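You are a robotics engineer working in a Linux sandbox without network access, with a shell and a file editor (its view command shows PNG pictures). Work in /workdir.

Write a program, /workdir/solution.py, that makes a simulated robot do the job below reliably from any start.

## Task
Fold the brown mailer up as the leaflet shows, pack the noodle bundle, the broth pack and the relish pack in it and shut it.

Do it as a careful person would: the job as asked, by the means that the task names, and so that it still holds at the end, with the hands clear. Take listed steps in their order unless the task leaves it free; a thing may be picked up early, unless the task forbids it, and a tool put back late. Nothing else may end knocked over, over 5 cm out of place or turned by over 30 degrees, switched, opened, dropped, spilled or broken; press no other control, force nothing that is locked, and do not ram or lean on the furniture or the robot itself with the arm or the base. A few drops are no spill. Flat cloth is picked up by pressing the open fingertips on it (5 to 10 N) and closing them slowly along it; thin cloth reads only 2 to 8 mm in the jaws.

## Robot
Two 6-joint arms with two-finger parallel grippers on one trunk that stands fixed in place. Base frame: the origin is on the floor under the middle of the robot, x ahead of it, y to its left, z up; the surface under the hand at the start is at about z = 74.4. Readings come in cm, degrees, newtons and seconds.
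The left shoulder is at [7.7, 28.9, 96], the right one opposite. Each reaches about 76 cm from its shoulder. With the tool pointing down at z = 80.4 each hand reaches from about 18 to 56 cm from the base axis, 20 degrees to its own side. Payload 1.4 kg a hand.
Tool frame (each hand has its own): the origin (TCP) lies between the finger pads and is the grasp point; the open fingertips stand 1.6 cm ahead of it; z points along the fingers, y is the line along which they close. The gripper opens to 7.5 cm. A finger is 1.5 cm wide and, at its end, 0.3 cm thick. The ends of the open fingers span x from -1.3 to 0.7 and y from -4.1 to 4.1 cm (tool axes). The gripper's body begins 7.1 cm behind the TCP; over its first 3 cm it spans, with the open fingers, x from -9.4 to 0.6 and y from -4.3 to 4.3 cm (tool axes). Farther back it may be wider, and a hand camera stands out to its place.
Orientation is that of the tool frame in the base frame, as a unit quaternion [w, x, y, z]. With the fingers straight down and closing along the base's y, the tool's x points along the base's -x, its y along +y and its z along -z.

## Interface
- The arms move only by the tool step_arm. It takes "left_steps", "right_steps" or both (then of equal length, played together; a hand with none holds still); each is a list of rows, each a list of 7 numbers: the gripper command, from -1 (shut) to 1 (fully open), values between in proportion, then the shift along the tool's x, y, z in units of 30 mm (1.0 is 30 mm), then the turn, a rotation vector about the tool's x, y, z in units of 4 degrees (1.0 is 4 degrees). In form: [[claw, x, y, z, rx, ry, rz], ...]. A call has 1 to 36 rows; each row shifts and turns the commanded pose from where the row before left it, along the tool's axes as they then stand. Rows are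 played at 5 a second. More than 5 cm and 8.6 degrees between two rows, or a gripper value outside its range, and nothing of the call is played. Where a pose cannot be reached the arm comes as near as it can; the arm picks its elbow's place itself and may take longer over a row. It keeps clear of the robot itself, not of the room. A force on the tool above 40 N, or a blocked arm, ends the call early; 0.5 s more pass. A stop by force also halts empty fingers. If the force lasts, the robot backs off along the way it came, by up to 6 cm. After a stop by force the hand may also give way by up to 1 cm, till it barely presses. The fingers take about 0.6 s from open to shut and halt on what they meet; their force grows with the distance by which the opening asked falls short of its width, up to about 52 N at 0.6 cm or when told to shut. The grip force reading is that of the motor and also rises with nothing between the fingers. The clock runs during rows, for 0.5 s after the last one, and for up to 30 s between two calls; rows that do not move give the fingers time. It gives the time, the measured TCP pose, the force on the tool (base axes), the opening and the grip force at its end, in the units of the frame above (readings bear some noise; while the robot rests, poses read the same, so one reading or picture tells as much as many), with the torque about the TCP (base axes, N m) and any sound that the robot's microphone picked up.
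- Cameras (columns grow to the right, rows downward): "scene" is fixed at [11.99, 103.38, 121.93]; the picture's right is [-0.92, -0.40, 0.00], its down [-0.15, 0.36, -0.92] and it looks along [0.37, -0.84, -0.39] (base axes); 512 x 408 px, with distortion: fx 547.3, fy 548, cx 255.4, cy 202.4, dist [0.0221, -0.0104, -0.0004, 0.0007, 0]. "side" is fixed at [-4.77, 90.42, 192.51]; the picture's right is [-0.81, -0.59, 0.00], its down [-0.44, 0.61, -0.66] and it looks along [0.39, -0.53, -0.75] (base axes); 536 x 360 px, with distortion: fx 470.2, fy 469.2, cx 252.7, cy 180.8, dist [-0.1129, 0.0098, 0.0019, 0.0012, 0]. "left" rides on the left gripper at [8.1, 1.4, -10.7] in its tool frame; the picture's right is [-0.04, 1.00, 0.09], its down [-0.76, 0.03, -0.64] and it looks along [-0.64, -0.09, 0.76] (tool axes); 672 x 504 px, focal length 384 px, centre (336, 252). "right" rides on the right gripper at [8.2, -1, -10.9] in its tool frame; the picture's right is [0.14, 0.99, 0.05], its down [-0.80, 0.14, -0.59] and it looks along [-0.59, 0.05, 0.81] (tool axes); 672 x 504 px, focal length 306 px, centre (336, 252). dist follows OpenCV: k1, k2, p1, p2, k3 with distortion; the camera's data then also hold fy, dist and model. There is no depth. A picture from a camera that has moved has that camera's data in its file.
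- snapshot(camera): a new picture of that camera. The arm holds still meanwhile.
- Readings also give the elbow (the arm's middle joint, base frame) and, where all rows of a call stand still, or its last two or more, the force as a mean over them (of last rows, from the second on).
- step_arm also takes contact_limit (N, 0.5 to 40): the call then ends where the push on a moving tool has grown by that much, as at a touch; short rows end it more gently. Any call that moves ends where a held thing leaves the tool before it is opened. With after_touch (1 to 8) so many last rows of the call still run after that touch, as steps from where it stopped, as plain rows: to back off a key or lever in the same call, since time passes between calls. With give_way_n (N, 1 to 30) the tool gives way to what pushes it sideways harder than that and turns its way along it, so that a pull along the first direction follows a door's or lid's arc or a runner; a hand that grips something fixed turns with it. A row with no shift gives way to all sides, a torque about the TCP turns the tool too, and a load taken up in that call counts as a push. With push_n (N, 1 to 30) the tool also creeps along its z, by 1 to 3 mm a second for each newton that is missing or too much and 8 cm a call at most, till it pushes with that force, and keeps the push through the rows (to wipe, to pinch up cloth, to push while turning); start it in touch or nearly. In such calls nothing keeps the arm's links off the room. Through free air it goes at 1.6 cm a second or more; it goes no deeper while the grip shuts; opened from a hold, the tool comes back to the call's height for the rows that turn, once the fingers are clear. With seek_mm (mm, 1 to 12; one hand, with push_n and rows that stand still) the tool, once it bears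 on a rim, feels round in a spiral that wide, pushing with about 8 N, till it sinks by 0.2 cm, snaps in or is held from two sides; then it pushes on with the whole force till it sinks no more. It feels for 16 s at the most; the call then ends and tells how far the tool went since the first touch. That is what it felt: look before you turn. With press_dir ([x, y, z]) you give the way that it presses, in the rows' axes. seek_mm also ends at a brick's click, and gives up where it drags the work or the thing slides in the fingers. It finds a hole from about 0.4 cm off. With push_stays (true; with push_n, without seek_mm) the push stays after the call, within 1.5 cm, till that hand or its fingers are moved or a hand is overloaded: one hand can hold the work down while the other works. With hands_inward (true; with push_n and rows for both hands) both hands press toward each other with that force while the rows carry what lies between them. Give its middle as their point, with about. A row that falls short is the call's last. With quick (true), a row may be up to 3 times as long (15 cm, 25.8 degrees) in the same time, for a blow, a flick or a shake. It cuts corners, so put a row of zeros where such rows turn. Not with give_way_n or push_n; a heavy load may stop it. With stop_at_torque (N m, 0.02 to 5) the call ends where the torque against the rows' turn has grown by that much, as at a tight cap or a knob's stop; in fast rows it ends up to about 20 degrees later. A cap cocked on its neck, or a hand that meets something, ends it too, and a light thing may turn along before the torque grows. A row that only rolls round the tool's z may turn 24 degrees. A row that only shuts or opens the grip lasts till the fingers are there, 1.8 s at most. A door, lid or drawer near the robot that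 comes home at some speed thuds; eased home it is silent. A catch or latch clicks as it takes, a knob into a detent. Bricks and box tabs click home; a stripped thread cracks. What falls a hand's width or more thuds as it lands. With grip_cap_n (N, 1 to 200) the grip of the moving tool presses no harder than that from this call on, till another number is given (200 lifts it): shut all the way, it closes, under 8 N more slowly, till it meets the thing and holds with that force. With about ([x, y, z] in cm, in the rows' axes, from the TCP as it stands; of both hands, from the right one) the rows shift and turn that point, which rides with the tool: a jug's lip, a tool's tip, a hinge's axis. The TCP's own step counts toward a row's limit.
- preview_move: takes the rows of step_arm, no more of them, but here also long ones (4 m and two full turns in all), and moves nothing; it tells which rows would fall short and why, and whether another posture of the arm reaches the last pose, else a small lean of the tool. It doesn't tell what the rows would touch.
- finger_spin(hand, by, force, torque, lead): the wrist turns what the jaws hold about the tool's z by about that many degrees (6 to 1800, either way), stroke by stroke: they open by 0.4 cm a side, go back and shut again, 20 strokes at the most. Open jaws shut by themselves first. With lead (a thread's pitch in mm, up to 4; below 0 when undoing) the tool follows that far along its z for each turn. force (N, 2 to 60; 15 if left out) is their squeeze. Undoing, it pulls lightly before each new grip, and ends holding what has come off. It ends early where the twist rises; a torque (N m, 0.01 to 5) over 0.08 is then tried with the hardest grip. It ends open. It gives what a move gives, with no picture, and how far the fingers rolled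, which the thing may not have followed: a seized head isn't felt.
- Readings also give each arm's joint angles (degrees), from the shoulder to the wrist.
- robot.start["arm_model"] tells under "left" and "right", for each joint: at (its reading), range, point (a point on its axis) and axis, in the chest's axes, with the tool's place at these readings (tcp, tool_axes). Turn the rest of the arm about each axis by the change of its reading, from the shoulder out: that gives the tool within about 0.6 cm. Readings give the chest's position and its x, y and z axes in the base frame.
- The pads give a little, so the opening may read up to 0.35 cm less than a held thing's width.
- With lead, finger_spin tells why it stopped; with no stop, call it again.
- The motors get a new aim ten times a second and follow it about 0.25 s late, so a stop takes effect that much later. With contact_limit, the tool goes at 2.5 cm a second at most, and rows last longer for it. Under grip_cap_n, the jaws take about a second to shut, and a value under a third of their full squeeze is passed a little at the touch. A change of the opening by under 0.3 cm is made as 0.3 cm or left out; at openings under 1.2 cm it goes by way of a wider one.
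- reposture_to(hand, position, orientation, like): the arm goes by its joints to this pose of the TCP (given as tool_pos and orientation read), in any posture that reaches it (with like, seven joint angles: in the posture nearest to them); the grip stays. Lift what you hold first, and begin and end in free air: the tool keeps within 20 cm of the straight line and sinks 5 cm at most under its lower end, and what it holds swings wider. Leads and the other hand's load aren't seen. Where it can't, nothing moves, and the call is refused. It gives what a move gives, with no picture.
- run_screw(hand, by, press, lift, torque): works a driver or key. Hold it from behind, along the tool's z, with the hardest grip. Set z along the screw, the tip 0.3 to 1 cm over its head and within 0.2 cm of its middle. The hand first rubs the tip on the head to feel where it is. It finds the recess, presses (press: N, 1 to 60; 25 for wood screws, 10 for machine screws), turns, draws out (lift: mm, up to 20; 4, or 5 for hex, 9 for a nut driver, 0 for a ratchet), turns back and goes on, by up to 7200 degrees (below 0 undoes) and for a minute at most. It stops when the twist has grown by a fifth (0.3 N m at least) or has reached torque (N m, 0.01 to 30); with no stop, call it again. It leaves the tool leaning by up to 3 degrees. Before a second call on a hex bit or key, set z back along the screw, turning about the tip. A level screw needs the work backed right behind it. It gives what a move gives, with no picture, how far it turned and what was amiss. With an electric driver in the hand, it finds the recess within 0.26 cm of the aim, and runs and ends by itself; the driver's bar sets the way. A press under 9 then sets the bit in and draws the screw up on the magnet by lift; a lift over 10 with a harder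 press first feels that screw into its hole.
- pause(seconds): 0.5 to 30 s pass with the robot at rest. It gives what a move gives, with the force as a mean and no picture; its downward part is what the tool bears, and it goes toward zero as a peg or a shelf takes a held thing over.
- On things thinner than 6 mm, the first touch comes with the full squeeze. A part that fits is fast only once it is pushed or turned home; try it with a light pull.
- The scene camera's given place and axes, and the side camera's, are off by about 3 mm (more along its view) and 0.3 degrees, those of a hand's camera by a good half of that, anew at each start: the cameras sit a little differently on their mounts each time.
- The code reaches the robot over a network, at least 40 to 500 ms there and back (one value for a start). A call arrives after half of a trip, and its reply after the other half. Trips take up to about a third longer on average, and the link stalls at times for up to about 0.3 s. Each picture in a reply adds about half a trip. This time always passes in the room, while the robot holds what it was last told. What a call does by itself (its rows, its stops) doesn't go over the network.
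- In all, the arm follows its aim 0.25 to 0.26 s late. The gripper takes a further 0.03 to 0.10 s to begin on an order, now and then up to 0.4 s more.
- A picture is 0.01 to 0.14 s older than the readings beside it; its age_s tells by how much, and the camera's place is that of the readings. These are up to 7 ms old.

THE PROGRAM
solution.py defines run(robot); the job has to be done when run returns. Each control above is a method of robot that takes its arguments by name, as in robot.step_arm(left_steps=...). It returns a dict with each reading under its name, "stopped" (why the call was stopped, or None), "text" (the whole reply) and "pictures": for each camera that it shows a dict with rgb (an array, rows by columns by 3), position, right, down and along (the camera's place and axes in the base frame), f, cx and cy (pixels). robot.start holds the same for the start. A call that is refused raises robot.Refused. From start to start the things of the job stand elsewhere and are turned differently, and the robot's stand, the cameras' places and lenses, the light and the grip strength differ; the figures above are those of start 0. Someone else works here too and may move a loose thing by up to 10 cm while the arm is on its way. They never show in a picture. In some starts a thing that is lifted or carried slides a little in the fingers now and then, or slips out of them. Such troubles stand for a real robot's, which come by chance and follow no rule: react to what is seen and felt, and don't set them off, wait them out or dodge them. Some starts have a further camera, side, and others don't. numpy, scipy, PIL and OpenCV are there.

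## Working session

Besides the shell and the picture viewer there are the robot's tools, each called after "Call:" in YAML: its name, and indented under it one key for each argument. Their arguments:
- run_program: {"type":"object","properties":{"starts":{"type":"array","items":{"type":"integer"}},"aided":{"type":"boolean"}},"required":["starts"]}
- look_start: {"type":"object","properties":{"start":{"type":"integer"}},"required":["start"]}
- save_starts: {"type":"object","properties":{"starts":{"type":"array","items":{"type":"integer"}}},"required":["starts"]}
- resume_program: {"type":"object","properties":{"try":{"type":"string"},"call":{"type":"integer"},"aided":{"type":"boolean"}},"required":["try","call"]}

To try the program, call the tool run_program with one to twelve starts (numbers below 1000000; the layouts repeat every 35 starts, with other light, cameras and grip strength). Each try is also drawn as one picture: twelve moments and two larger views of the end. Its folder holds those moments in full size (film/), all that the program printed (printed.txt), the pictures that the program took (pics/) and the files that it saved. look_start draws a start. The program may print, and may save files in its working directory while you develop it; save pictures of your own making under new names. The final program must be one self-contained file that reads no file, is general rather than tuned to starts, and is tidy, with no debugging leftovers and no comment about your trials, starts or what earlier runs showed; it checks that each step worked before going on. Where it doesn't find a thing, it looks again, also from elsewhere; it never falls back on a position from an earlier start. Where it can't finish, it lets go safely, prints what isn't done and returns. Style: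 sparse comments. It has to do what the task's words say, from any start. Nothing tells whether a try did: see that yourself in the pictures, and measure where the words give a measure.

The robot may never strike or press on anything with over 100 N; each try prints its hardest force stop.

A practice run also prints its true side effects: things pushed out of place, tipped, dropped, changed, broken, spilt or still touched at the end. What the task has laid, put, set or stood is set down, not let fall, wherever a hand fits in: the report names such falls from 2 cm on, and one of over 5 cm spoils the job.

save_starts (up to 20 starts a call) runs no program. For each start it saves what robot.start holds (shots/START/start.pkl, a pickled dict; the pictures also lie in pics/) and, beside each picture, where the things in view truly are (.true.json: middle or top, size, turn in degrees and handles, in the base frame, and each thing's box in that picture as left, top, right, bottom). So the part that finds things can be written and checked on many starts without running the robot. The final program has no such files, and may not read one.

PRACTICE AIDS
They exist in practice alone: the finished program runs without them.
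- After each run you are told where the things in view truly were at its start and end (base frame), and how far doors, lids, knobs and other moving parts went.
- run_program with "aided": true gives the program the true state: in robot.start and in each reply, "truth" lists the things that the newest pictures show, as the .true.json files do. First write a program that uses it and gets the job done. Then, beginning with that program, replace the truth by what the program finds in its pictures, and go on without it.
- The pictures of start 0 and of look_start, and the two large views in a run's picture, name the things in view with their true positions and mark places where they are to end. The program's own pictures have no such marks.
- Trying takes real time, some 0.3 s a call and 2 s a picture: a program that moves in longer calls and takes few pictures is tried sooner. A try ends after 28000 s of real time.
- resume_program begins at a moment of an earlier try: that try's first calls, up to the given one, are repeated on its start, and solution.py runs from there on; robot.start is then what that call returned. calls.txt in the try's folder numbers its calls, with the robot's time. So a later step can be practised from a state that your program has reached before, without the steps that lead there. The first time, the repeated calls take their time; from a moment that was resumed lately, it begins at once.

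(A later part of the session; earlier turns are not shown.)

```bash
cd /workdir/dev && cat room.py arr.py
```

```text
# ---------------------------------------------------------------- the counter

MIDDLE = pose((0, 5, 0))
# The point looked at (turn towards the other arm, radius), the camera's distance from it, and the hand's facing, pitch and roll
CLOSE_VIEWS = [(0, 38, 30, 180, 4, 0), (0, 46, 28, 125, -12, 0), (12, 44, 42, 140, -42, 0), (5, 44, 38, 125, -20, -42),
               (0, 56, 38, 180, -33, 0), (6, 38, 36, 215, -10, 42), (-8, 48, 38, 225, -32, 0), (0, 38, 29, 255, -5, 0)]
OVERVIEWS = [(35, 32, 40, 180, -9, 0), (25, 54, 52, 180, -21, 0), (-12, 50, 52, 180, -20, 0), (-20, 32, 39, 180, -7, 0)]

CELL = 0.4
GRID = np.dstack(np.meshgrid(np.arange(6, 90, CELL), np.arange(-80, 80, CELL), 0, indexing="ij"))
PACKS = {"noodle": (13, 4.3), "broth": (11, 4.8), "relish": (7, 4.2)}
PACK_HEIGHT = 1.6


def rectangle(length, width):
    return np.array([(-1, -1, 0), (1, -1, 0), (1, 1, 0), (-1, 1, 0)]) * (length / 2, width / 2, 0)


def cells(points):
    """(column, row) on the map."""
    return ((points - GRID[0, 0]) / CELL)[..., 1::-1]


def area(*polygons):
    mask = np.zeros(GRID.shape[:2], np.uint8)
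    for polygon in polygons:
        cv2.fillPoly(mask, [np.round(cells(polygon)).astype(np.int32)], 1)
    return mask > 0


def distance_to(mask):
    return CELL * cv2.distanceTransform((~mask).astype(np.uint8), cv2.DIST_L2, 5).clip(0, 999)


def lookup(chart, points):
    column, row = np.moveaxis(np.round(cells(points)).astype(int), -1, 0)
    return chart[row.clip(0, chart.shape[0] - 1), column.clip(0, chart.shape[1] - 1)]


def median(layers):
    return np.ma.median(np.ma.masked_invalid(layers), axis=0).filled(0)


def from_above(view, z):
    """The picture's log colours as they lie on the map at this height; nan where it shows nothing of it."""
    points = apply(inv(view.place()), GRID + z * UP)
    pixels, (red, blue) = view.pixels(points), view.camera.counter
    top = np.log(sample(view.rgb, pixels) + 5) - np.float32([red, 0, -blue])
    top[(sample(view.clear, pixels) < 0.9) | (points[..., 2] < 3)] = np.nan
    return top


def likeness(top, name):
    red, yellow = np.moveaxis(-np.diff(top, axis=2), 2, 0)
    light = np.nan_to_num(top[..., 1])
    glare = light > 5.5
    if name == "broth":
        return (red + yellow < -0.18) & (yellow < -0.05) & ~glare
    if name == "relish":
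        return (red > 0.08) & (yellow < 0.7 * red)
    plain = (red < 0.09) & (yellow < 0.35) & ((yellow > -0.07) | glare)
    total, count = (cv2.blur(image * np.float32(plain), (65, 65)) for image in (light, 1))
    sheen = cv2.morphologyEx(np.nan_to_num(top[..., 1], nan=9), cv2.MORPH_OPEN, np.ones((17, 17)))
    ground = np.maximum(total / (count + 1e-6), sheen)
    return plain & (light - ground + 2 * yellow.clip(0, 0.1) > np.interp(ground, [4.9, 5.3], [0.3, 0.11]))


def stencil(length, width, yaw):
    u, v = np.moveaxis(np.mgrid[-26:27, -26:27].T.swapaxes(0, 1) * CELL @ turn(yaw * UP)[:2, :2], 2, 0)
    return np.float32(0.5 - np.maximum(abs(u) - length / 2, abs(v) - width / 2) / CELL).clip(0, 1)


def viewing(p, distance, *stance):
    """The pose in which the hand's camera has p in full view, clear of the fingers."""
    return hand(p, *stance) @ pose([0.37 * distance - 8.2, 0, 12.4 - 0.93 * distance])


class Surveyor(Eyes):
    to_edge = to_clutter = np.full(GRID.shape[:2], 99.0)

    def view(self, name):
        """Brown counts for the mailer only in front of the counter; the room has wood in it."""
        view = super().view(name)
        eye = view.place()
        pixels = 4 * np.indices(view.votes.shape[::-1]).T + 1.5
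        rays = np.dstack([(pixels - view.centre) / view.f, np.ones(view.votes.shape)]) @ eye[:3, :3].T
        behind = eye[:3, 3] + rays * (self.B - eye)[2, 3] / np.minimum(rays[..., 2:], -0.01)
        bare = lookup(np.minimum(self.to_edge, self.to_clutter) * (GRID[..., 0] < 89), behind) > 0
        view.votes = np.where(bare, view.votes, view.votes.clip(max=0.1))
        return view

    def park(self, *arms):
        self.play({arm: self.sweep(arm, hand([32, 30 * arm.side, 92], 180 - 35 * arm.side, -5)) for arm in arms})

    def tour(self, arm, bearing, stops):
        for inward, radius, distance, facing, pitch, roll in stops:
            T = flat_pose(*arm.root[:2], self.B[2, 3], bearing - arm.side * inward)
            self.swing(arm, T @ viewing([radius, 0, 0], distance, arm.side * facing, pitch, arm.side * roll), 7.5)
            self.wait(0.5)
            yield self.view(arm.name)

    def survey(self):
        views = [View(camera, self.robot.start["pictures"][name], self.arms) for name, camera in self.cameras.items()]
        self.find_blank(views)
        self.calibrate(views)
        self.park(*self.arms)
        views.append(self.view("scene"))
        for arm in self.arms:
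            x, y, _ = (self.B @ MIDDLE)[:3, 3] - arm.root
            views += [*self.tour(arm, np.degrees(np.arctan2(y, x)).clip(-48, 48), CLOSE_VIEWS), *self.tour(arm, 0, OVERVIEWS)]
            self.park(arm)
            self.seat_camera([view for view in views if view.camera.arm is arm])
        self.calibrate(views)
        self.chart(views)
        return views

    def footprint(self, B):
        return area(*(apply(B, np.c_[panel[3], np.zeros(len(panel[3]))]) for panel in PANELS.values()))

    def to_packs(self, names):
        return distance_to(area(*(apply(self.packs[name], rectangle(*PACKS[name])) for name in names if self.packs[name] is not None)))

    def find_pack(self, views, name, region=True):
        """The pack's pose if it lies on the counter in this region, else None."""
        z, (length, width), votes, seen = self.B[2, 3], PACKS[name], 0, 1e-6
        for view in views:
            top = from_above(view, z + PACK_HEIGHT / 2)
            like, glary = (cv2.morphologyEx(np.float32(likeness(top, name)), cv2.MORPH_CLOSE, np.ones((n, n))) for n in (3, 9))
            like = np.where(top[..., 1] > 5.2, glary, like)
            rays = view.place()[:3, 3] - GRID - z * UP
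            weight = np.isfinite(top[..., 0]) * (rays[..., 2] / np.linalg.norm(rays, axis=2)) ** 3
            votes, seen = votes + weight * (2 * like - 1), seen + weight
        votes, yaws, scores = np.float32(votes / seen), np.arange(0, 180, 5), []
        for yaw in yaws:
            inside, ring = stencil(length, width, yaw), stencil(length + 6, width + 6, yaw) - stencil(length + 3, width + 3, yaw)
            scores.append(cv2.filter2D(votes, -1, inside / inside.sum()) - 2 * cv2.filter2D(votes.clip(0), -1, ring / ring.sum()))
        scores = np.array(scores) * (region & (self.to_clutter > 1) & (self.to_edge + np.roll(self.to_edge, -15, axis=0) > 0))
        _, row, column = np.unravel_index(scores.argmax(), scores.shape)
        self.last = scores.max(), votes
        if scores.max() < 0.15:
            return None
        weights = (scores - scores.max() + 0.08).clip(0) * (np.linalg.norm(GRID - GRID[row, column], axis=2) < 4)
        x, y, _ = np.tensordot(weights.sum(0), GRID, 2) / weights.sum()
        return flat_pose(x, y, z, np.angle(weights.sum((1, 2)) @ np.exp(2j * np.radians(yaws)), deg=True) / 2)

    def chart(self, views):
        """Maps how far each place is from the counter's edges and from what stands on it. Only lines at its height
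        coincide in all views."""
        slopes = median([np.dstack([cv2.Sobel(top, -1, *way, ksize=5) for way in ((0, 1), (1, 0))])
                         for top in (from_above(view, self.B[2, 3]) for view in views)])
        slopes[grown(self.footprint(self.B), 2 / CELL)] = np.nan

        def strengths(frame, length):
            lines = apply(frame, np.dstack(np.meshgrid(np.arange(0, 40, CELL), np.arange(-length / 2, length / 2), 0)))
            across = np.float32(frame[0, 0] * slopes[..., :3] + frame[1, 0] * slopes[..., 3:])
            return np.r_[np.linalg.norm(median(sample(across, cells(lines))), axis=1), 7]

        def up_to_first_line(x, y, way, length):
            frames = [flat_pose(x, y, 0, way + slant) for slant in range(-15, 16)]
            strength = np.array([strengths(frame, length) for frame in frames])
            first = np.argmax(strength.max(0) > 6)
            best = strength[:, first:first + 10].max(1).argmax()
            return apply(inv(frames[best]), GRID)[..., 0] < CELL * np.argmax(strength[best] > 6)

        counter = up_to_first_line(40, 0, 180, 100) & up_to_first_line(55, 40, 90, 44) & up_to_first_line(55, -40, 270, 44)
        self.to_edge = distance_to(~counter)
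        self.packs = {name: self.find_pack(views, name) for name in ("broth", "relish")}
        lines = (np.linalg.norm(slopes, axis=2) > 20) & (self.to_packs(self.packs) > 5) & (self.to_edge > 4) & (GRID[..., 0] > 45)
        _, labels, boxes, _ = cv2.connectedComponentsWithStats(np.uint8(grown(lines, 2)))
        clutter = lines & (boxes[labels, 2:4].max(2) > 22 / CELL)
        self.to_clutter = distance_to(np.maximum.accumulate(clutter, axis=0))
        self.packs["noodle"] = self.find_pack(views, "noodle")
        self.last = np.linalg.norm(slopes, axis=2)


# ---------------------------------------------------------------- making room

# Where the mailer stands (x, y, yaw) while its back wall is raised, turned over and let down, and from then on
RAISING, TURNING, LOWERING, BENCH, PACKING = (31.2, 4, -107), (32, 2, -132), (36, 1, -110), (39.5, 0, -90), (41, 1, -92)
PINCH_POINT, ROCKED = (4, -12.2, 0), hand([4, -7.5, 3], 0, -10, -48)  # where the right hand begins and ends the first fold
PRESS_POINTS = np.c_[mirrored([(4, -9), (12.7, -9), (13.5, 0), (20, 0), (12.7, 8.7), (11.7, 19), (5, 26.5)]), np.full(14, CARD)]
GRIP_HEIGHT, PACKING_PITCHES, ALL_PITCHES = 0.45, (-20, -10, -30), (-20, -10, -30, 0, -40, -48, 10, 20)


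def bearing(arm, p):
    return np.degrees(np.arctan2(*(p - arm.root)[1::-1]))


def easy(arm, p):
    """The tip at p, leaning towards the shoulder as far as the distance calls for."""
    return hand(p, bearing(arm, p) + 180, -np.clip(1.2 * (np.hypot(*(p - arm.root)[:2]) - 28), 0, 45))


class Arranger(Surveyor):
    def other(self, arm):
        return self.right if arm is self.left else self.left

    def rise(self, arm, by=10):
        self.move(arm, arm.now, pose(by * UP) @ arm.now)

    def hop(self, arm, T, opening=None, height=8.5):
        """Goes to T by a way that lies above the walls."""
        A, B = (pose(max(0, self.B[2, 3] + height - P[2, 3]) * UP) @ P for P in (arm.aim, T))
        if A[2, 3] > arm.aim[2, 3] + 0.5:
            self.move(arm, A)
        self.swing(arm, B, opening)
        if B[2, 3] > T[2, 3] + 0.5:
            self.move(arm, T)

    def place(self, x, y, yaw):
        return flat_pose(x, y, self.B[2, 3], yaw)

    def route(self):
        """Poses that lead the flat blank to where folding begins: to a spot with room to turn, round, and on."""
        to_packs = self.to_packs(PACKS)

        def blank(state):
            return self.place(*state) @ inv(MIDDLE)

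        def trouble(state):
            outline = apply(blank(state), EDGE_POINT[::3, :3])
            room = lookup(self.to_clutter, outline).min(), lookup(to_packs, outline).min(), lookup(self.to_edge, state)
            return np.subtract((3, 2, 18), room).clip(0) @ (2, 0.3, 0.25)

        def way(x, y, laps):
            yaw = start[2] + wrap(goal[2] - start[2]) + 360 * laps
            corners = np.array([start, (x, y, start[2]), (x, y, yaw), (*goal[:2], yaw)])
            return np.vstack([np.linspace(a, b, int(np.linalg.norm((b - a) / (1, 1, 3))) + 2) for a, b in zip(corners, corners[1:])])

        start = np.r_[(self.B @ MIDDLE)[:2, 3], heading(self.B)]
        goal = min(np.array(list(product(range(38, 58), range(-14, 1, 2), range(-140, -110, 5)))), key=lambda state: (
            trouble(state) + abs(state - (41, -6, -120)) @ (0.1, 0.1, 0.04)
            + max(0, 3 - lookup(self.to_edge, apply(blank(state), PINCH_POINT))) + max(0, 28 - self.right.margin(blank(state) @ ROCKED)) / 4))
        ways = [way(*via) for via in product(range(37, 56, 3), range(-16, 17, 4), (-1, 0, 1))]
        return list(map(blank, min((way for way in ways if len(way) < 150), key=lambda way: len(way) / 8 + sum(map(trouble, way[::4])))))

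    def stroke(self, way):
        """The paths of two fingers that press on the blank and take it as far along this way as they can."""
        way = [B for B in way[:70] if gap(way[0], B)[1] < 66]
        paths = np.array([apply(B, PRESS_POINTS) for B in way]).swapaxes(0, 1)
        usable = [np.array([[arm.margin(easy(arm, p)) > 4 and arm.margin(easy(arm, p + 5 * UP)) > 0 for p in path] for path in paths])
                  & (lookup(self.to_edge, paths) > 1.5) for arm in self.arms]
        apart = (paths[:, None] - paths)[..., 1]
        steps = (usable[0][:, None] & usable[1] & (apart > 19)).cumprod(2)
        stretch = [abs(np.linalg.norm((paths - arm.root)[..., :2], axis=2) - 38) for arm in self.arms]
        merit = steps.sum(2) - (steps * np.maximum(stretch[0][:, None], stretch[1])).max(2) / 2 * 1.0
        pair = np.unravel_index(np.where(steps[..., 1], merit, -99).argmax(), merit.shape)
        if steps[pair].sum() < 2:
            raise Failed("the blank is out of reach")
        return {arm: paths[i, :steps[pair].sum()] for arm, i in zip(self.arms, pair)}, way[steps[pair].sum() - 1]

    def slide_blank(self, way):
        def pressing(arm, p, drag=0):
            return arm.joints_for(arm.loaded(easy(arm, p), drag - 12 * UP)), 0

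        paths, end = self.stroke(way)
        self.play({arm: self.sweep(arm, easy(arm, path[0] + 5 * UP), 0) for arm, path in paths.items()})
        if self.moved():
            return
        self.play({arm: self.line(arm, [easy(arm, path[0])], 1.2) + [pressing(arm, path[0])] for arm, path in paths.items()})
        drags = {arm: [5 * v / (np.linalg.norm(v) + 0.02) for v in np.gradient(path, axis=0)] for arm, path in paths.items()}
        self.play({arm: [pressing(arm, *step) for step in zip(path, drags[arm])] for arm, path in paths.items()})
        note(self, 'slid', *self.arms)
        self.play({arm: self.line(arm, [pose(-0.5 * UP) @ arm.now, easy(arm, path[-1] + 5 * UP)]) for arm, path in paths.items()})
        self.B = end
        self.look()

    def moved(self):
        before = self.B
        self.look()
        return np.any(np.greater(gap(before, self.B), (1, 4)))

    def seek_pack(self, name):
        views = []
        for arm in self.arms:
            self.park(*self.arms)
            views += [self.view("scene"), *self.tour(arm, 0, OVERVIEWS)]
        self.park(*self.arms)
        self.packs[name] = self.find_pack(views, name)
        if self.packs[name] is None:
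            raise Failed(f"the {name} pack is not to be seen")

    def pack_moved(self, name, arm):
        before = self.packs[name]
        near = np.linalg.norm((GRID - before[:3, 3])[..., :2], axis=2) < 15
        self.packs[name] = self.find_pack([self.view("scene"), self.view(arm.name)], name, near)
        if self.packs[name] is None:
            self.seek_pack(name)
            return True
        shift, turned = gap(before, self.packs[name])
        return shift > 1.5 or 10 < turned < 170

    def grasp(self, P, pitches):
        """(arm, pitch, pose) of the easiest way to take a pack that lies at P, if there is one."""
        found = []
        for arm, back, pitch, roll, skew in product(self.arms, (0, 180), pitches, (0, -8, 8), (0, -15, 15)):
            T = hand(P[:3, 3] + (GRIP_HEIGHT + abs(roll) / 35) * UP, heading(P) + back + skew, pitch, roll)
            if (margin := min(arm.margin(T), arm.margin(pose(9 * UP) @ T), arm.margin(T @ pose(-6 * UP)))) > 3:
                ease = min(margin, 20 + margin / 10) - abs(roll) / 2 - abs(skew) / 2 - abs(pitch + 20) / 8 + arm.side * P[1, 3] / 3
                found.append((ease, arm, pitch, T))
        for _, arm, pitch, T in sorted(found, key=lambda grasp: -grasp[0]):
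            if self.allowed(arm, T @ pose(-6 * UP), pose([-1, 0, 0]) @ T, pose([-1, 0, 6]) @ T):
                return arm, pitch, T

    def drag(self, name):
        """Slides a pack that lies too near or too far, with a fingertip on its top."""
        P = self.packs[name]
        arm = self.left if P[1, 3] > 0 else self.right
        step = pose(7 * unit([40 - P[0, 3], (arm.root[1] - P[1, 3]) / 2, 0]))
        stances = product(range(90, 271, 15), range(-50, 26, 15), range(-30, 31, 15))
        T = max((hand(P[:3, 3] + PACK_HEIGHT * UP, *stance) for stance in stances),
                key=lambda T: min(15, *map(arm.margin, (T, step @ T, pose(7 * UP) @ T))) - 10 * T[2, 2])
        self.hop(arm, pose(UP) @ T, 0)
        self.move(arm, arm.loaded(T, -5 * UP), arm.loaded(step @ T, 0.4 * step[:3, 3] - 5 * UP), speed=0.7)
        note(self, 'dragged', arm)
        self.rise(arm, 7)
        self.grip(arm, 7.5)
        self.pack_moved(name, arm)

    def pick(self, name, pitches):
        for _ in range(10):
            if not (grasp := self.grasp(self.packs[name], pitches)):
                self.drag(name)
                continue
            arm, pitch, T = grasp
            self.hop(arm, T @ pose(-6 * UP), 7.5)
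            before = self.packs[name]
            if self.pack_moved(name, arm):
                continue
            T = pose((self.packs[name] - before)[:3, 3]) @ T
            self.move(arm, pose(2.2 * UP) @ T, opening=PACKS[name][1] + 2.5)
            self.settle(arm, pose(2.2 * UP) @ T, 0.2, 2)
            self.move(arm, pose(-2.2 * UP) @ arm.aim, speed=1)
            self.settle(arm, T, 0.15, 2)
            self.grip(arm, 0, 6)
            note(self, 'picked', arm)
            self.move(arm, pose(3.5 * UP) @ T)
            if 3 < arm.width < 6:
                return arm, pitch
            self.release(arm, 7.5)
        raise Failed(f"the {name} pack could not be taken")

    def shelve(self, name, to_work):
        """Puts a pack down where it is out of the way and easy to take."""
        arm, pitch = self.pick(name, ALL_PITCHES)
        room = np.min([self.to_edge - 1, self.to_clutter - 4, to_work, self.to_packs(set(PACKS) - {name}) - 1], axis=0)
        out = (GRID - arm.root) * (1, 1, 0)
        radius = np.linalg.norm(out, axis=2) + 1e-6
        room = np.min([lookup(room, GRID + t * (PACKS[name][0] - 4) * out / radius[..., None]) for t in (-0.5, 0, 0.5)], axis=0)
        merit = np.minimum(room, 6) - np.maximum(0, abs(radius - 38) - 10) - np.linalg.norm(GRID - self.packs[name][:3, 3] * (1, 1, 0), axis=2) / 40
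        for p in GRID.reshape(-1, 3)[np.argsort(-merit.ravel())] + (self.B[2, 3] + GRIP_HEIGHT) * UP:
            T = hand(p, bearing(arm, p) + 180, pitch)
            if min(arm.margin(T), arm.margin(pose(9 * UP) @ T)) > 3:
                break
        self.hop(arm, pose(1.5 * UP) @ T, height=4.5)
        self.move(arm, arm.loaded(T, -2 * UP), speed=0.7)
        note(self, 'shelved %.1f' % lookup(room, p), arm)
        self.release(arm, 7.5)
        self.packs[name] = self.place(*p[:2], bearing(arm, p))
        self.move(arm, pose(8 * UP) @ T)
        self.pack_moved(name, arm)
        self.park(arm)

    def arrange(self):
        for name in PACKS:
            if self.packs[name] is None:
                self.seek_pack(name)
        shelved = []
        for _ in range(20):
            way = self.route()
            stops = [way[-1]] + [self.place(*stop) for stop in (RAISING, TURNING, LOWERING)]
            swept = way[::2] + [blend(A, B, t) for A, B in zip(stops, stops[1:]) for t in np.linspace(0, 1, 6)]
            to_work = distance_to(np.any([area(apply(self.place(*BENCH), rectangle(76, 22))), *map(self.footprint, swept)], axis=0))
            awkward = [name for name, P in self.packs.items() if name not in shelved
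                       and (to_work[self.to_packs([name]) == 0].min() < 1 or not self.grasp(P, PACKING_PITCHES))]
            if awkward:
                shelved.append(awkward[0])
                self.shelve(awkward[0], to_work)
            elif np.any(np.greater(gap(self.B, way[-1]), (2, 6))):
                self.slide_blank(way)
            else:
                return self.park(self.left)
        raise Failed("the blank could not be brought into reach")
```

```bash
cd /workdir/dev && cat fold.py
```

```text
# ---------------------------------------------------------------- folding
# Poses are written for the left hand in the mailer's frame; the right hand takes their mirror images.

FLEX = 45.0  # N per cm by which the links bend, unseen by the motors
GRIP_X, GRIP_PITCH = -6.3, -22
SIDE_Y, SIDE_PITCH = -1.8, -27


def overfold(rest):
    """How far a crease has to be bent to spring back to this angle."""
    return 11 + rest / 0.63


def moment(length, angle):
    """What it takes, in N cm, to bend a crease of this length on to this angle."""
    return 1.35 * length * np.radians(min(angle, 7 + 0.38 * angle))


def around(hinge, angle, r, off):
    """(outward, up) of a point r along a panel folded by angle, and off its outer face."""
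    return hinge + r * cos(angle) + off * sin(angle), CARD / 2 + r * sin(angle) - off * cos(angle)


def side_folds(arm, *angles):
    return {f"{arm.name} {name}": angle for name, angle in zip(("outer", "top", "inner"), angles)}


class Folder(Arranger):
    def spot(self, arm, p, facing, pitch=0, roll=0, finger=0, force=None, frame=np.eye(4)):
        """The pose that puts the tip (or the finger that far from it) at p, pushing with force."""
        T = frame @ hand(p, facing, pitch, roll) @ pose([0, -finger, 0])
        T = self.B @ np.diag([arm.side, 1, 1, 1]) @ T @ np.diag([1, arm.side, 1, 1])
        if force is None:
            return T
        force = self.B[:3, :3] @ np.multiply(force, [arm.side, 1, 1])
        return arm.loaded(pose(force / FLEX) @ T, force, (0, finger * arm.side, 0))

    def where(self, arm, finger=0):
        return apply(inv(self.B) @ arm.now, (0, finger * arm.side, 0)) * [arm.side, 1, 1]

    def hold(self, arm, x, y, *stance, force=20):
        self.swing(arm, self.spot(arm, [x, y, 9], *stance[:2]), 0)
        self.move(arm, self.spot(arm, [x, y, 3], *stance[:2]), self.spot(arm, [x, y, 0.8], *stance))
        self.move(arm, self.spot(arm, [x, y, 0.5], *stance, force=-force * UP), speed=1)

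    def pinch_up(self, arm, edge, facing, pitch, inner, lift, squeeze=10):
        """Catches a flat flap's edge with one finger while the other bears down behind its crease, and rocks it up."""
        inward = inner * np.array([sin(facing), -cos(facing), 0])
        level, tilt = 0.5 * abs(sin(pitch)), 2.3
        for attempt in range(5):
            p = np.r_[edge, level] - 0.25 * inward

            def above(z):
                return self.spot(arm, p + z * UP, facing, pitch, inner * -tilt, -3.75 * inner)

            self.swing(arm, above(3.5), 7.5)
            self.move(arm, above(0.6))
            self.settle(arm, above(0.6), 0.08, 4)
            self.move(arm, above(-0.2))
            self.move(arm, self.spot(arm, p + 6.15 * (inward + sin(tilt) * UP), facing, pitch, inner * -tilt, 2.4 * inner,
                                     3 * inward - 28 * UP), speed=0.8)
            self.grip(arm, 0, squeeze)
            note(self, 'squeeze', arm)
            if arm.width > 5.3:
                break
            tilt += 1
            self.rise(arm, 2)
            self.grip(arm, 7.5)
            self.look()
        else:
            raise Failed("no flap's edge could be caught")
        width = arm.width
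        pivot = p + 7.35 * inward + CARD * UP

        def rocked(angle, opening, force):
            T = self.spot(arm, pivot, facing, pitch, inner * angle, inner * opening / 2, force * (0.1 * inward - UP))
            return arm.joints_for(T)

        self.play({arm: [(rocked(angle, width, np.interp(angle, [28, 45], [26, 19])), 0) for angle in np.linspace(-1, lift, 14)]})
        self.wait(1)
        note(self, 'rocked', arm)
        self.play({arm: [(q, 0) for q in np.linspace(arm.q_aim, rocked(lift, 7.4, 0), 3)] + [(rocked(lift, 7.4, 0), 7.4)] * 2})
        self.move(arm, pose(0.7 * UP) @ arm.now, above(5))
        self.look({"front": 0.6 * lift})

    def on_front(self, arm, wall=90, base=0, force=None):
        """The hand on the front wall, when that and the base stand at these angles to the counter."""
        y, z = around(-HALF_Y, base, 2 * HALF_Y, 0)
        return self.spot(arm, [GRIP_X, 0, 0.6], 180, GRIP_PITCH, force=force, frame=pose([0, -y, z]) @ turn([90 - wall, 0, 0]))

    def grab_front(self, arm):
        def closing(opening, z=0.0, force=None):
            p = np.array([GRIP_X, -5.5, 0.5 + z]) + (1 - opening / 7.5) * np.array([0, -0.25, 0.8])
            return self.spot(arm, p, 180, GRIP_PITCH, 0, opening / 2, force)

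        self.swing(arm, closing(7.5, 5), 7.5)
        self.move(arm, closing(7.5, 0.3))
        self.play({arm: [(arm.joints_for(closing(w, 0, -min(10, 2.5 * w) * UP)), w) for w in np.linspace(7.5, 0, 16)]}, grip_cap_n=200)
        self.move(arm, arm.now)
        self.look({"front": 86})
        self.grip(arm, 1.8)
        self.move(arm, pose(UP) @ arm.now, pose(0.7 * UP) @ self.on_front(arm), self.on_front(arm, force=-5 * UP), speed=0.7)
        self.grip(arm, 0)
        self.look({"front": 89})
        note(self, 'closed', arm)

    def tow(self, arm, goal):
        """Draws the mailer, held by its front wall, over the counter."""
        self.move(arm, self.on_front(arm))
        self.B = goal
        self.move(arm, self.on_front(arm), speed=1)
        self.settle(arm, self.on_front(arm), 0.3, 2)
        self.look()

    def front_wall(self, arm):
        self.pinch_up(arm, (-4, -12.2), 180, -10, 1, 28)
        for _ in range(4):
            self.pinch_up(arm, (-4, -12.3), 180, -10, 1, 48, 7)
            if self.folds["front"] > 23:
                return self.grab_front(arm)
        raise Failed("the front wall does not come up")

    def back_wall(self, arm, over=143):
        """Turns the base up and over the back wall, which stays on the counter."""
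        holder = self.other(arm)

        def arc(a, ahead=0.0, down=0.0):
            return self.on_front(arm, max(a - 10, 90 - a / 4), a, np.array([0, ahead, -down]))

        def lifting(a):
            force = (moment(20, a) + 18) / (2 * HALF_Y)
            return arc(a, force * sin(a), np.interp(a, [80, 108], [0, 6]) - force * cos(a))

        self.tow(arm, self.place(*RAISING))
        self.hold(holder, -7, 11.2, 180, -24, 17, force=22)
        self.move(arm, *map(lifting, np.linspace(5, 80, 15)))
        note(self, 'up', arm, holder)
        self.move(arm, *map(lifting, np.linspace(84, 108, 8)))
        note(self, 'up', arm, holder)
        self.move(holder, holder.now, self.spot(holder, [-11, 14.5, 2], 188, -15), self.spot(holder, [-20, 14, 6], 215, -15),
                  self.spot(holder, [-24, 10, 14], 230, -25))
        note(self, 'left', arm)
        self.play({holder: self.sweep(holder, hand([32, 30 * holder.side, 90], 180)),
                   arm: self.line(arm, [arc(a, np.interp(a, [108, 125], [3, 0]), 8) for a in np.linspace(108, 120, 10)])})
        note(self, 'beyond', arm)
        self.B = self.place(*TURNING)
        self.move(arm, arc(125, 0, 7), speed=1)
        note(self, 'turned', arm)
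        for a in np.linspace(125, over, 4)[1:]:
            self.move(arm, arc(a, 0, 6), speed=0.5)
            note(self, 'to %.0f' % a, arm)
        self.wait(8)
        note(self, 'over', arm)
        self.move(arm, *map(arc, np.linspace(over, 85, 12)))
        note(self, 'back', arm)
        self.B = self.place(*LOWERING)
        self.move(arm, *map(arc, np.linspace(60, 5, 12)), arc(0, 0, 5), speed=1.2)
        self.look({"back": 67})

    def crease_front(self, arm, over=152):
        """Bends the front wall so far in that it springs back to upright."""
        holder = self.other(arm)

        def arc(a, up=0):
            y, z = around(HALF_Y, a, 5.2, 0.5)
            return self.spot(arm, [-5.5, -y, z + up], 180, GRIP_PITCH, np.interp(a, [50, 110], [-18, 0]))

        self.hold(holder, -4.5, 2.5, 180, -40, 0)
        self.release(arm, 3)
        self.move(arm, self.on_front(arm, 75), self.spot(arm, [GRIP_X, -9, 7.5], 180, GRIP_PITCH, -20))
        self.move(arm, self.spot(arm, [-5.5, -12.5, 6], 180, GRIP_PITCH, -18), arc(40), opening=0)
        note(self, 'behind', arm)
        self.follow(arm, arc, 40, over, most=12, stride=2.5, force=1)
        self.wait(6)
        note(self, 'over', arm, holder)
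        self.move(arm, *map(arc, np.linspace(over, 70, 10)), arc(70, 4), speed=1)
        self.rise(holder, 8)
        self.look({"front": 88, "left front ear": -14, "right front ear": -14})

    def ear(self, arm, end, over=155):
        """end is -1 for the front ear, 1 for the back one."""
        name = "back" if end > 0 else "front"
        wall = panel_frames(np.eye(4), self.folds)[name]

        def arc(a, out=0, up=0):
            x, z = around(EAR_X, a, np.interp(a, [0, 60], [4.7, 4.2]), 0.55)
            height = np.interp(a, [10, 70], [3.3, 1.3]) if end > 0 else 2
            pitch = np.interp(a, [30, 90], [-54, -40]) if end > 0 else -40
            roll = np.interp(a, [0, 45], [min(0, 63 - self.folds["back"]), -24]) if end > 0 else np.interp(a, [30, 140], [-10, 20])
            return self.spot(arm, apply(wall, [-x - out, end * (HALF_Y + height), z]) + up * UP, 180, pitch, roll)

        first = min(0, self.folds[f"{arm.name} {name} ear"]) - 14
        self.hop(arm, arc(first, 4), 0)
        self.move(arm, arc(first))
        note(self, 'behind', arm)
        self.follow(arm, arc, first, 80, most=5)
        note(self, 'half', arm)
        self.follow(arm, arc, 80, over, most=6, force=1.5)
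        self.wait(2)
        note(self, 'over', arm)
        self.move(arm, *map(arc, np.linspace(over, 60, 6)), arc(60, 5, 2))
        self.look({f"{arm.name} {name} ear": 88})

    def take_front(self, arm):
        self.hop(arm, self.on_front(arm), 3)
        self.grip(arm, 0)
        self.move(arm, self.on_front(arm, force=-8 * UP))
        self.look()

    def leave_front(self, arm):
        self.release(arm, 2.5)
        self.move(arm, pose(7.5 * UP) @ self.on_front(arm))

    def aside(self, arm):
        self.swing(arm, self.spot(arm, [-19, -3, 10], 180, -30))

    def ears(self, arm):
        self.take_front(self.other(arm))
        self.ear(arm, -1)
        self.ear(arm, 1)

    def all_ears(self, arm):
        self.aside(arm)
        self.ears(arm)
        self.leave_front(self.other(arm))
        self.aside(self.other(arm))
        self.ears(self.other(arm))

    def prop_back(self, arm):
        """Holds the back wall upright by its ear."""
        def on_ear(angle, up=0.0, force=None):
            wall = pose([0, HALF_Y, CARD / 2]) @ turn([angle - 90, 0, 0])
            return self.spot(arm, [-EAR_X, -3.7 - up / 2, 3.3 + up], 270, -47, force=force, frame=wall)

        self.leave_front(arm)
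        self.look({"back": self.folds["back"]})
        angle = self.folds["back"]
        self.swing(arm, self.spot(arm, [-12, -4, 9], 270, -30), 5)
        self.move(arm, on_ear(angle, 4), on_ear(angle))
        self.grip(arm, 0)
        note(self, 'ear held', arm)
        self.move(arm, *[on_ear(a, force=-4 * UP) for a in np.linspace(angle, 89, 6)], speed=1)
        self.look({"back": 90})

    def straddle(self, arm, outer, roll):
        """One finger outside the side wall, the other on its inner half, which is rolled over this far."""
        def heading_(a):
            return np.array([-cos(a), 0, sin(a)])

        top = np.array([-HALF_X, SIDE_Y, CARD / 2]) + HEIGHT * heading_(outer)
        low = top - 3.3 * heading_(outer) + CARD / 2 * heading_(outer - 90)
        high = top + 0.68 * heading_(outer + roll / 2) + 3.3 * heading_(outer + roll) + CARD / 2 * heading_(outer + roll - 90)
        span = high - low
        opening = min(7.5, np.linalg.norm(span) * np.interp(outer, [20, 55], [0, 1]))
        lean = min(np.interp(outer, [45, 80], [58, 68]), np.degrees(np.arctan2(span[2], span[0])))
        force = np.interp(roll, [60, 120], [2, 0]) * heading_(outer + roll + 90) - np.interp(roll, [60, 120], [0, 2]) * UP
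        high[2] = max(high[2], 1.2)
        return arm.joints_for(self.spot(arm, high, 270, SIDE_PITCH, lean, -opening / 2, force)), opening

    def roll(self, arm, *stages):
        for part in zip(stages, stages[1:]):
            self.play({arm: [self.straddle(arm, *p) for p in np.linspace(*part, 9)[1:]]}, grip_cap_n=20)
            note(self, 'roll', arm)

    def raise_side(self, arm, on_box):
        holder = self.other(arm)

        def rod(x, z):
            return self.spot(arm, [x, SIDE_Y, z], 270, SIDE_PITCH, 58)

        self.hop(arm, rod(-26, 4), 0)
        self.move(holder, self.B @ turn([-15, 0, 0], [0, HALF_Y, 0]) @ inv(self.B) @ on_box(holder))
        self.move(arm, rod(-25.3, 0.6))
        self.settle(arm, rod(-25.3, 0.6), 0.2)
        self.move(arm, rod(-22, 0.6), speed=1)
        note(self, 'under', arm)
        self.move(holder, on_box(holder, force=-6 * UP))
        self.move(arm, arm.true_pose(self.straddle(arm, 5, 40)[0]), speed=1)
        self.roll(arm, (5, 40), (45, 35), (90, 55), (20, 20))
        self.look(side_folds(arm, 50, 13, 3))

    def lock_side(self, arm):
        """Closes the double wall low down, then draws its tabs down into their slots."""
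        def closing(x, z, lean, down):
            opening = x / cos(lean)
            T = self.spot(arm, [x - HALF_X - CARD / 2, SIDE_Y, z], 270, SIDE_PITCH, lean, -opening / 2, -down * UP)
            return arm.joints_for(T), opening

        def at(x, z, lean, down=0):
            return self.spot(arm, [x, SIDE_Y, z], 270, SIDE_PITCH, lean, force=-down * UP)

        self.roll(arm, (20, 20), (50, 35), (90, 55), (90, 115))
        stages = (3.7, 5.6, 32, 2), (3.7, 3.4, 12, 3), (2.9, 1.9, 3, 2)
        self.play({arm: [closing(*p) for part in zip(stages, stages[1:]) for p in np.linspace(*part, 9)[1:]]}, grip_cap_n=25)
        note(self, 'closing', arm)
        self.heard = ""
        for _ in range(3):
            self.release(arm, 3.2)
            self.move(arm, at(-9.2, 1.5, 6))
            self.grip(arm, 0)
            note(self, 'shut', arm)
            for lean in (14, -8, 10, -14, 6):
                if arm.width > 1.2:
                    self.move(arm, at(-9.8, 1.5, lean), speed=0.6)
                    note(self, 'rocked', arm)
            self.grip(arm, 0, 6)
            self.move(arm, at(-9.8, 1, 0, 10))
            note(self, 'down', arm)
            if "click" in self.heard:
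                break
        else:
            raise Failed("a side wall's tabs did not click home")
        self.release(arm, 3)
        self.move(arm, self.on_side(arm), pose(6 * UP) @ self.on_side(arm))
        self.look({"back": 89, **side_folds(arm, 90, 81, 98)})

    def on_side(self, arm, force=None):
        return self.spot(arm, [-EAR_X, SIDE_Y, 2.5], 270, SIDE_PITCH, force=force)

    def side_walls(self, arm):
        holder = self.other(arm)
        self.raise_side(arm, self.on_front)
        self.prop_back(holder)
        self.lock_side(arm)
        self.second_side(holder)

    def second_side(self, arm):
        holder = self.other(arm)
        self.release(arm, 3)
        self.move(arm, self.spot(arm, [-10.5, -2, 8.5], 270, -35))
        self.aside(arm)
        self.look()
        self.take_front(holder)
        self.raise_side(arm, self.on_front)
        self.lock_side(arm)

    def fold(self):
        self.front_wall(self.right)
        self.back_wall(self.right)
        self.tow(self.right, self.place(*BENCH))
        self.crease_front(self.right)
        self.all_ears(self.right)
        self.side_walls(self.left)
        self.tow(self.left, self.place(*PACKING))
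        self.leave_front(self.left)
        self.park(*self.arms)
```

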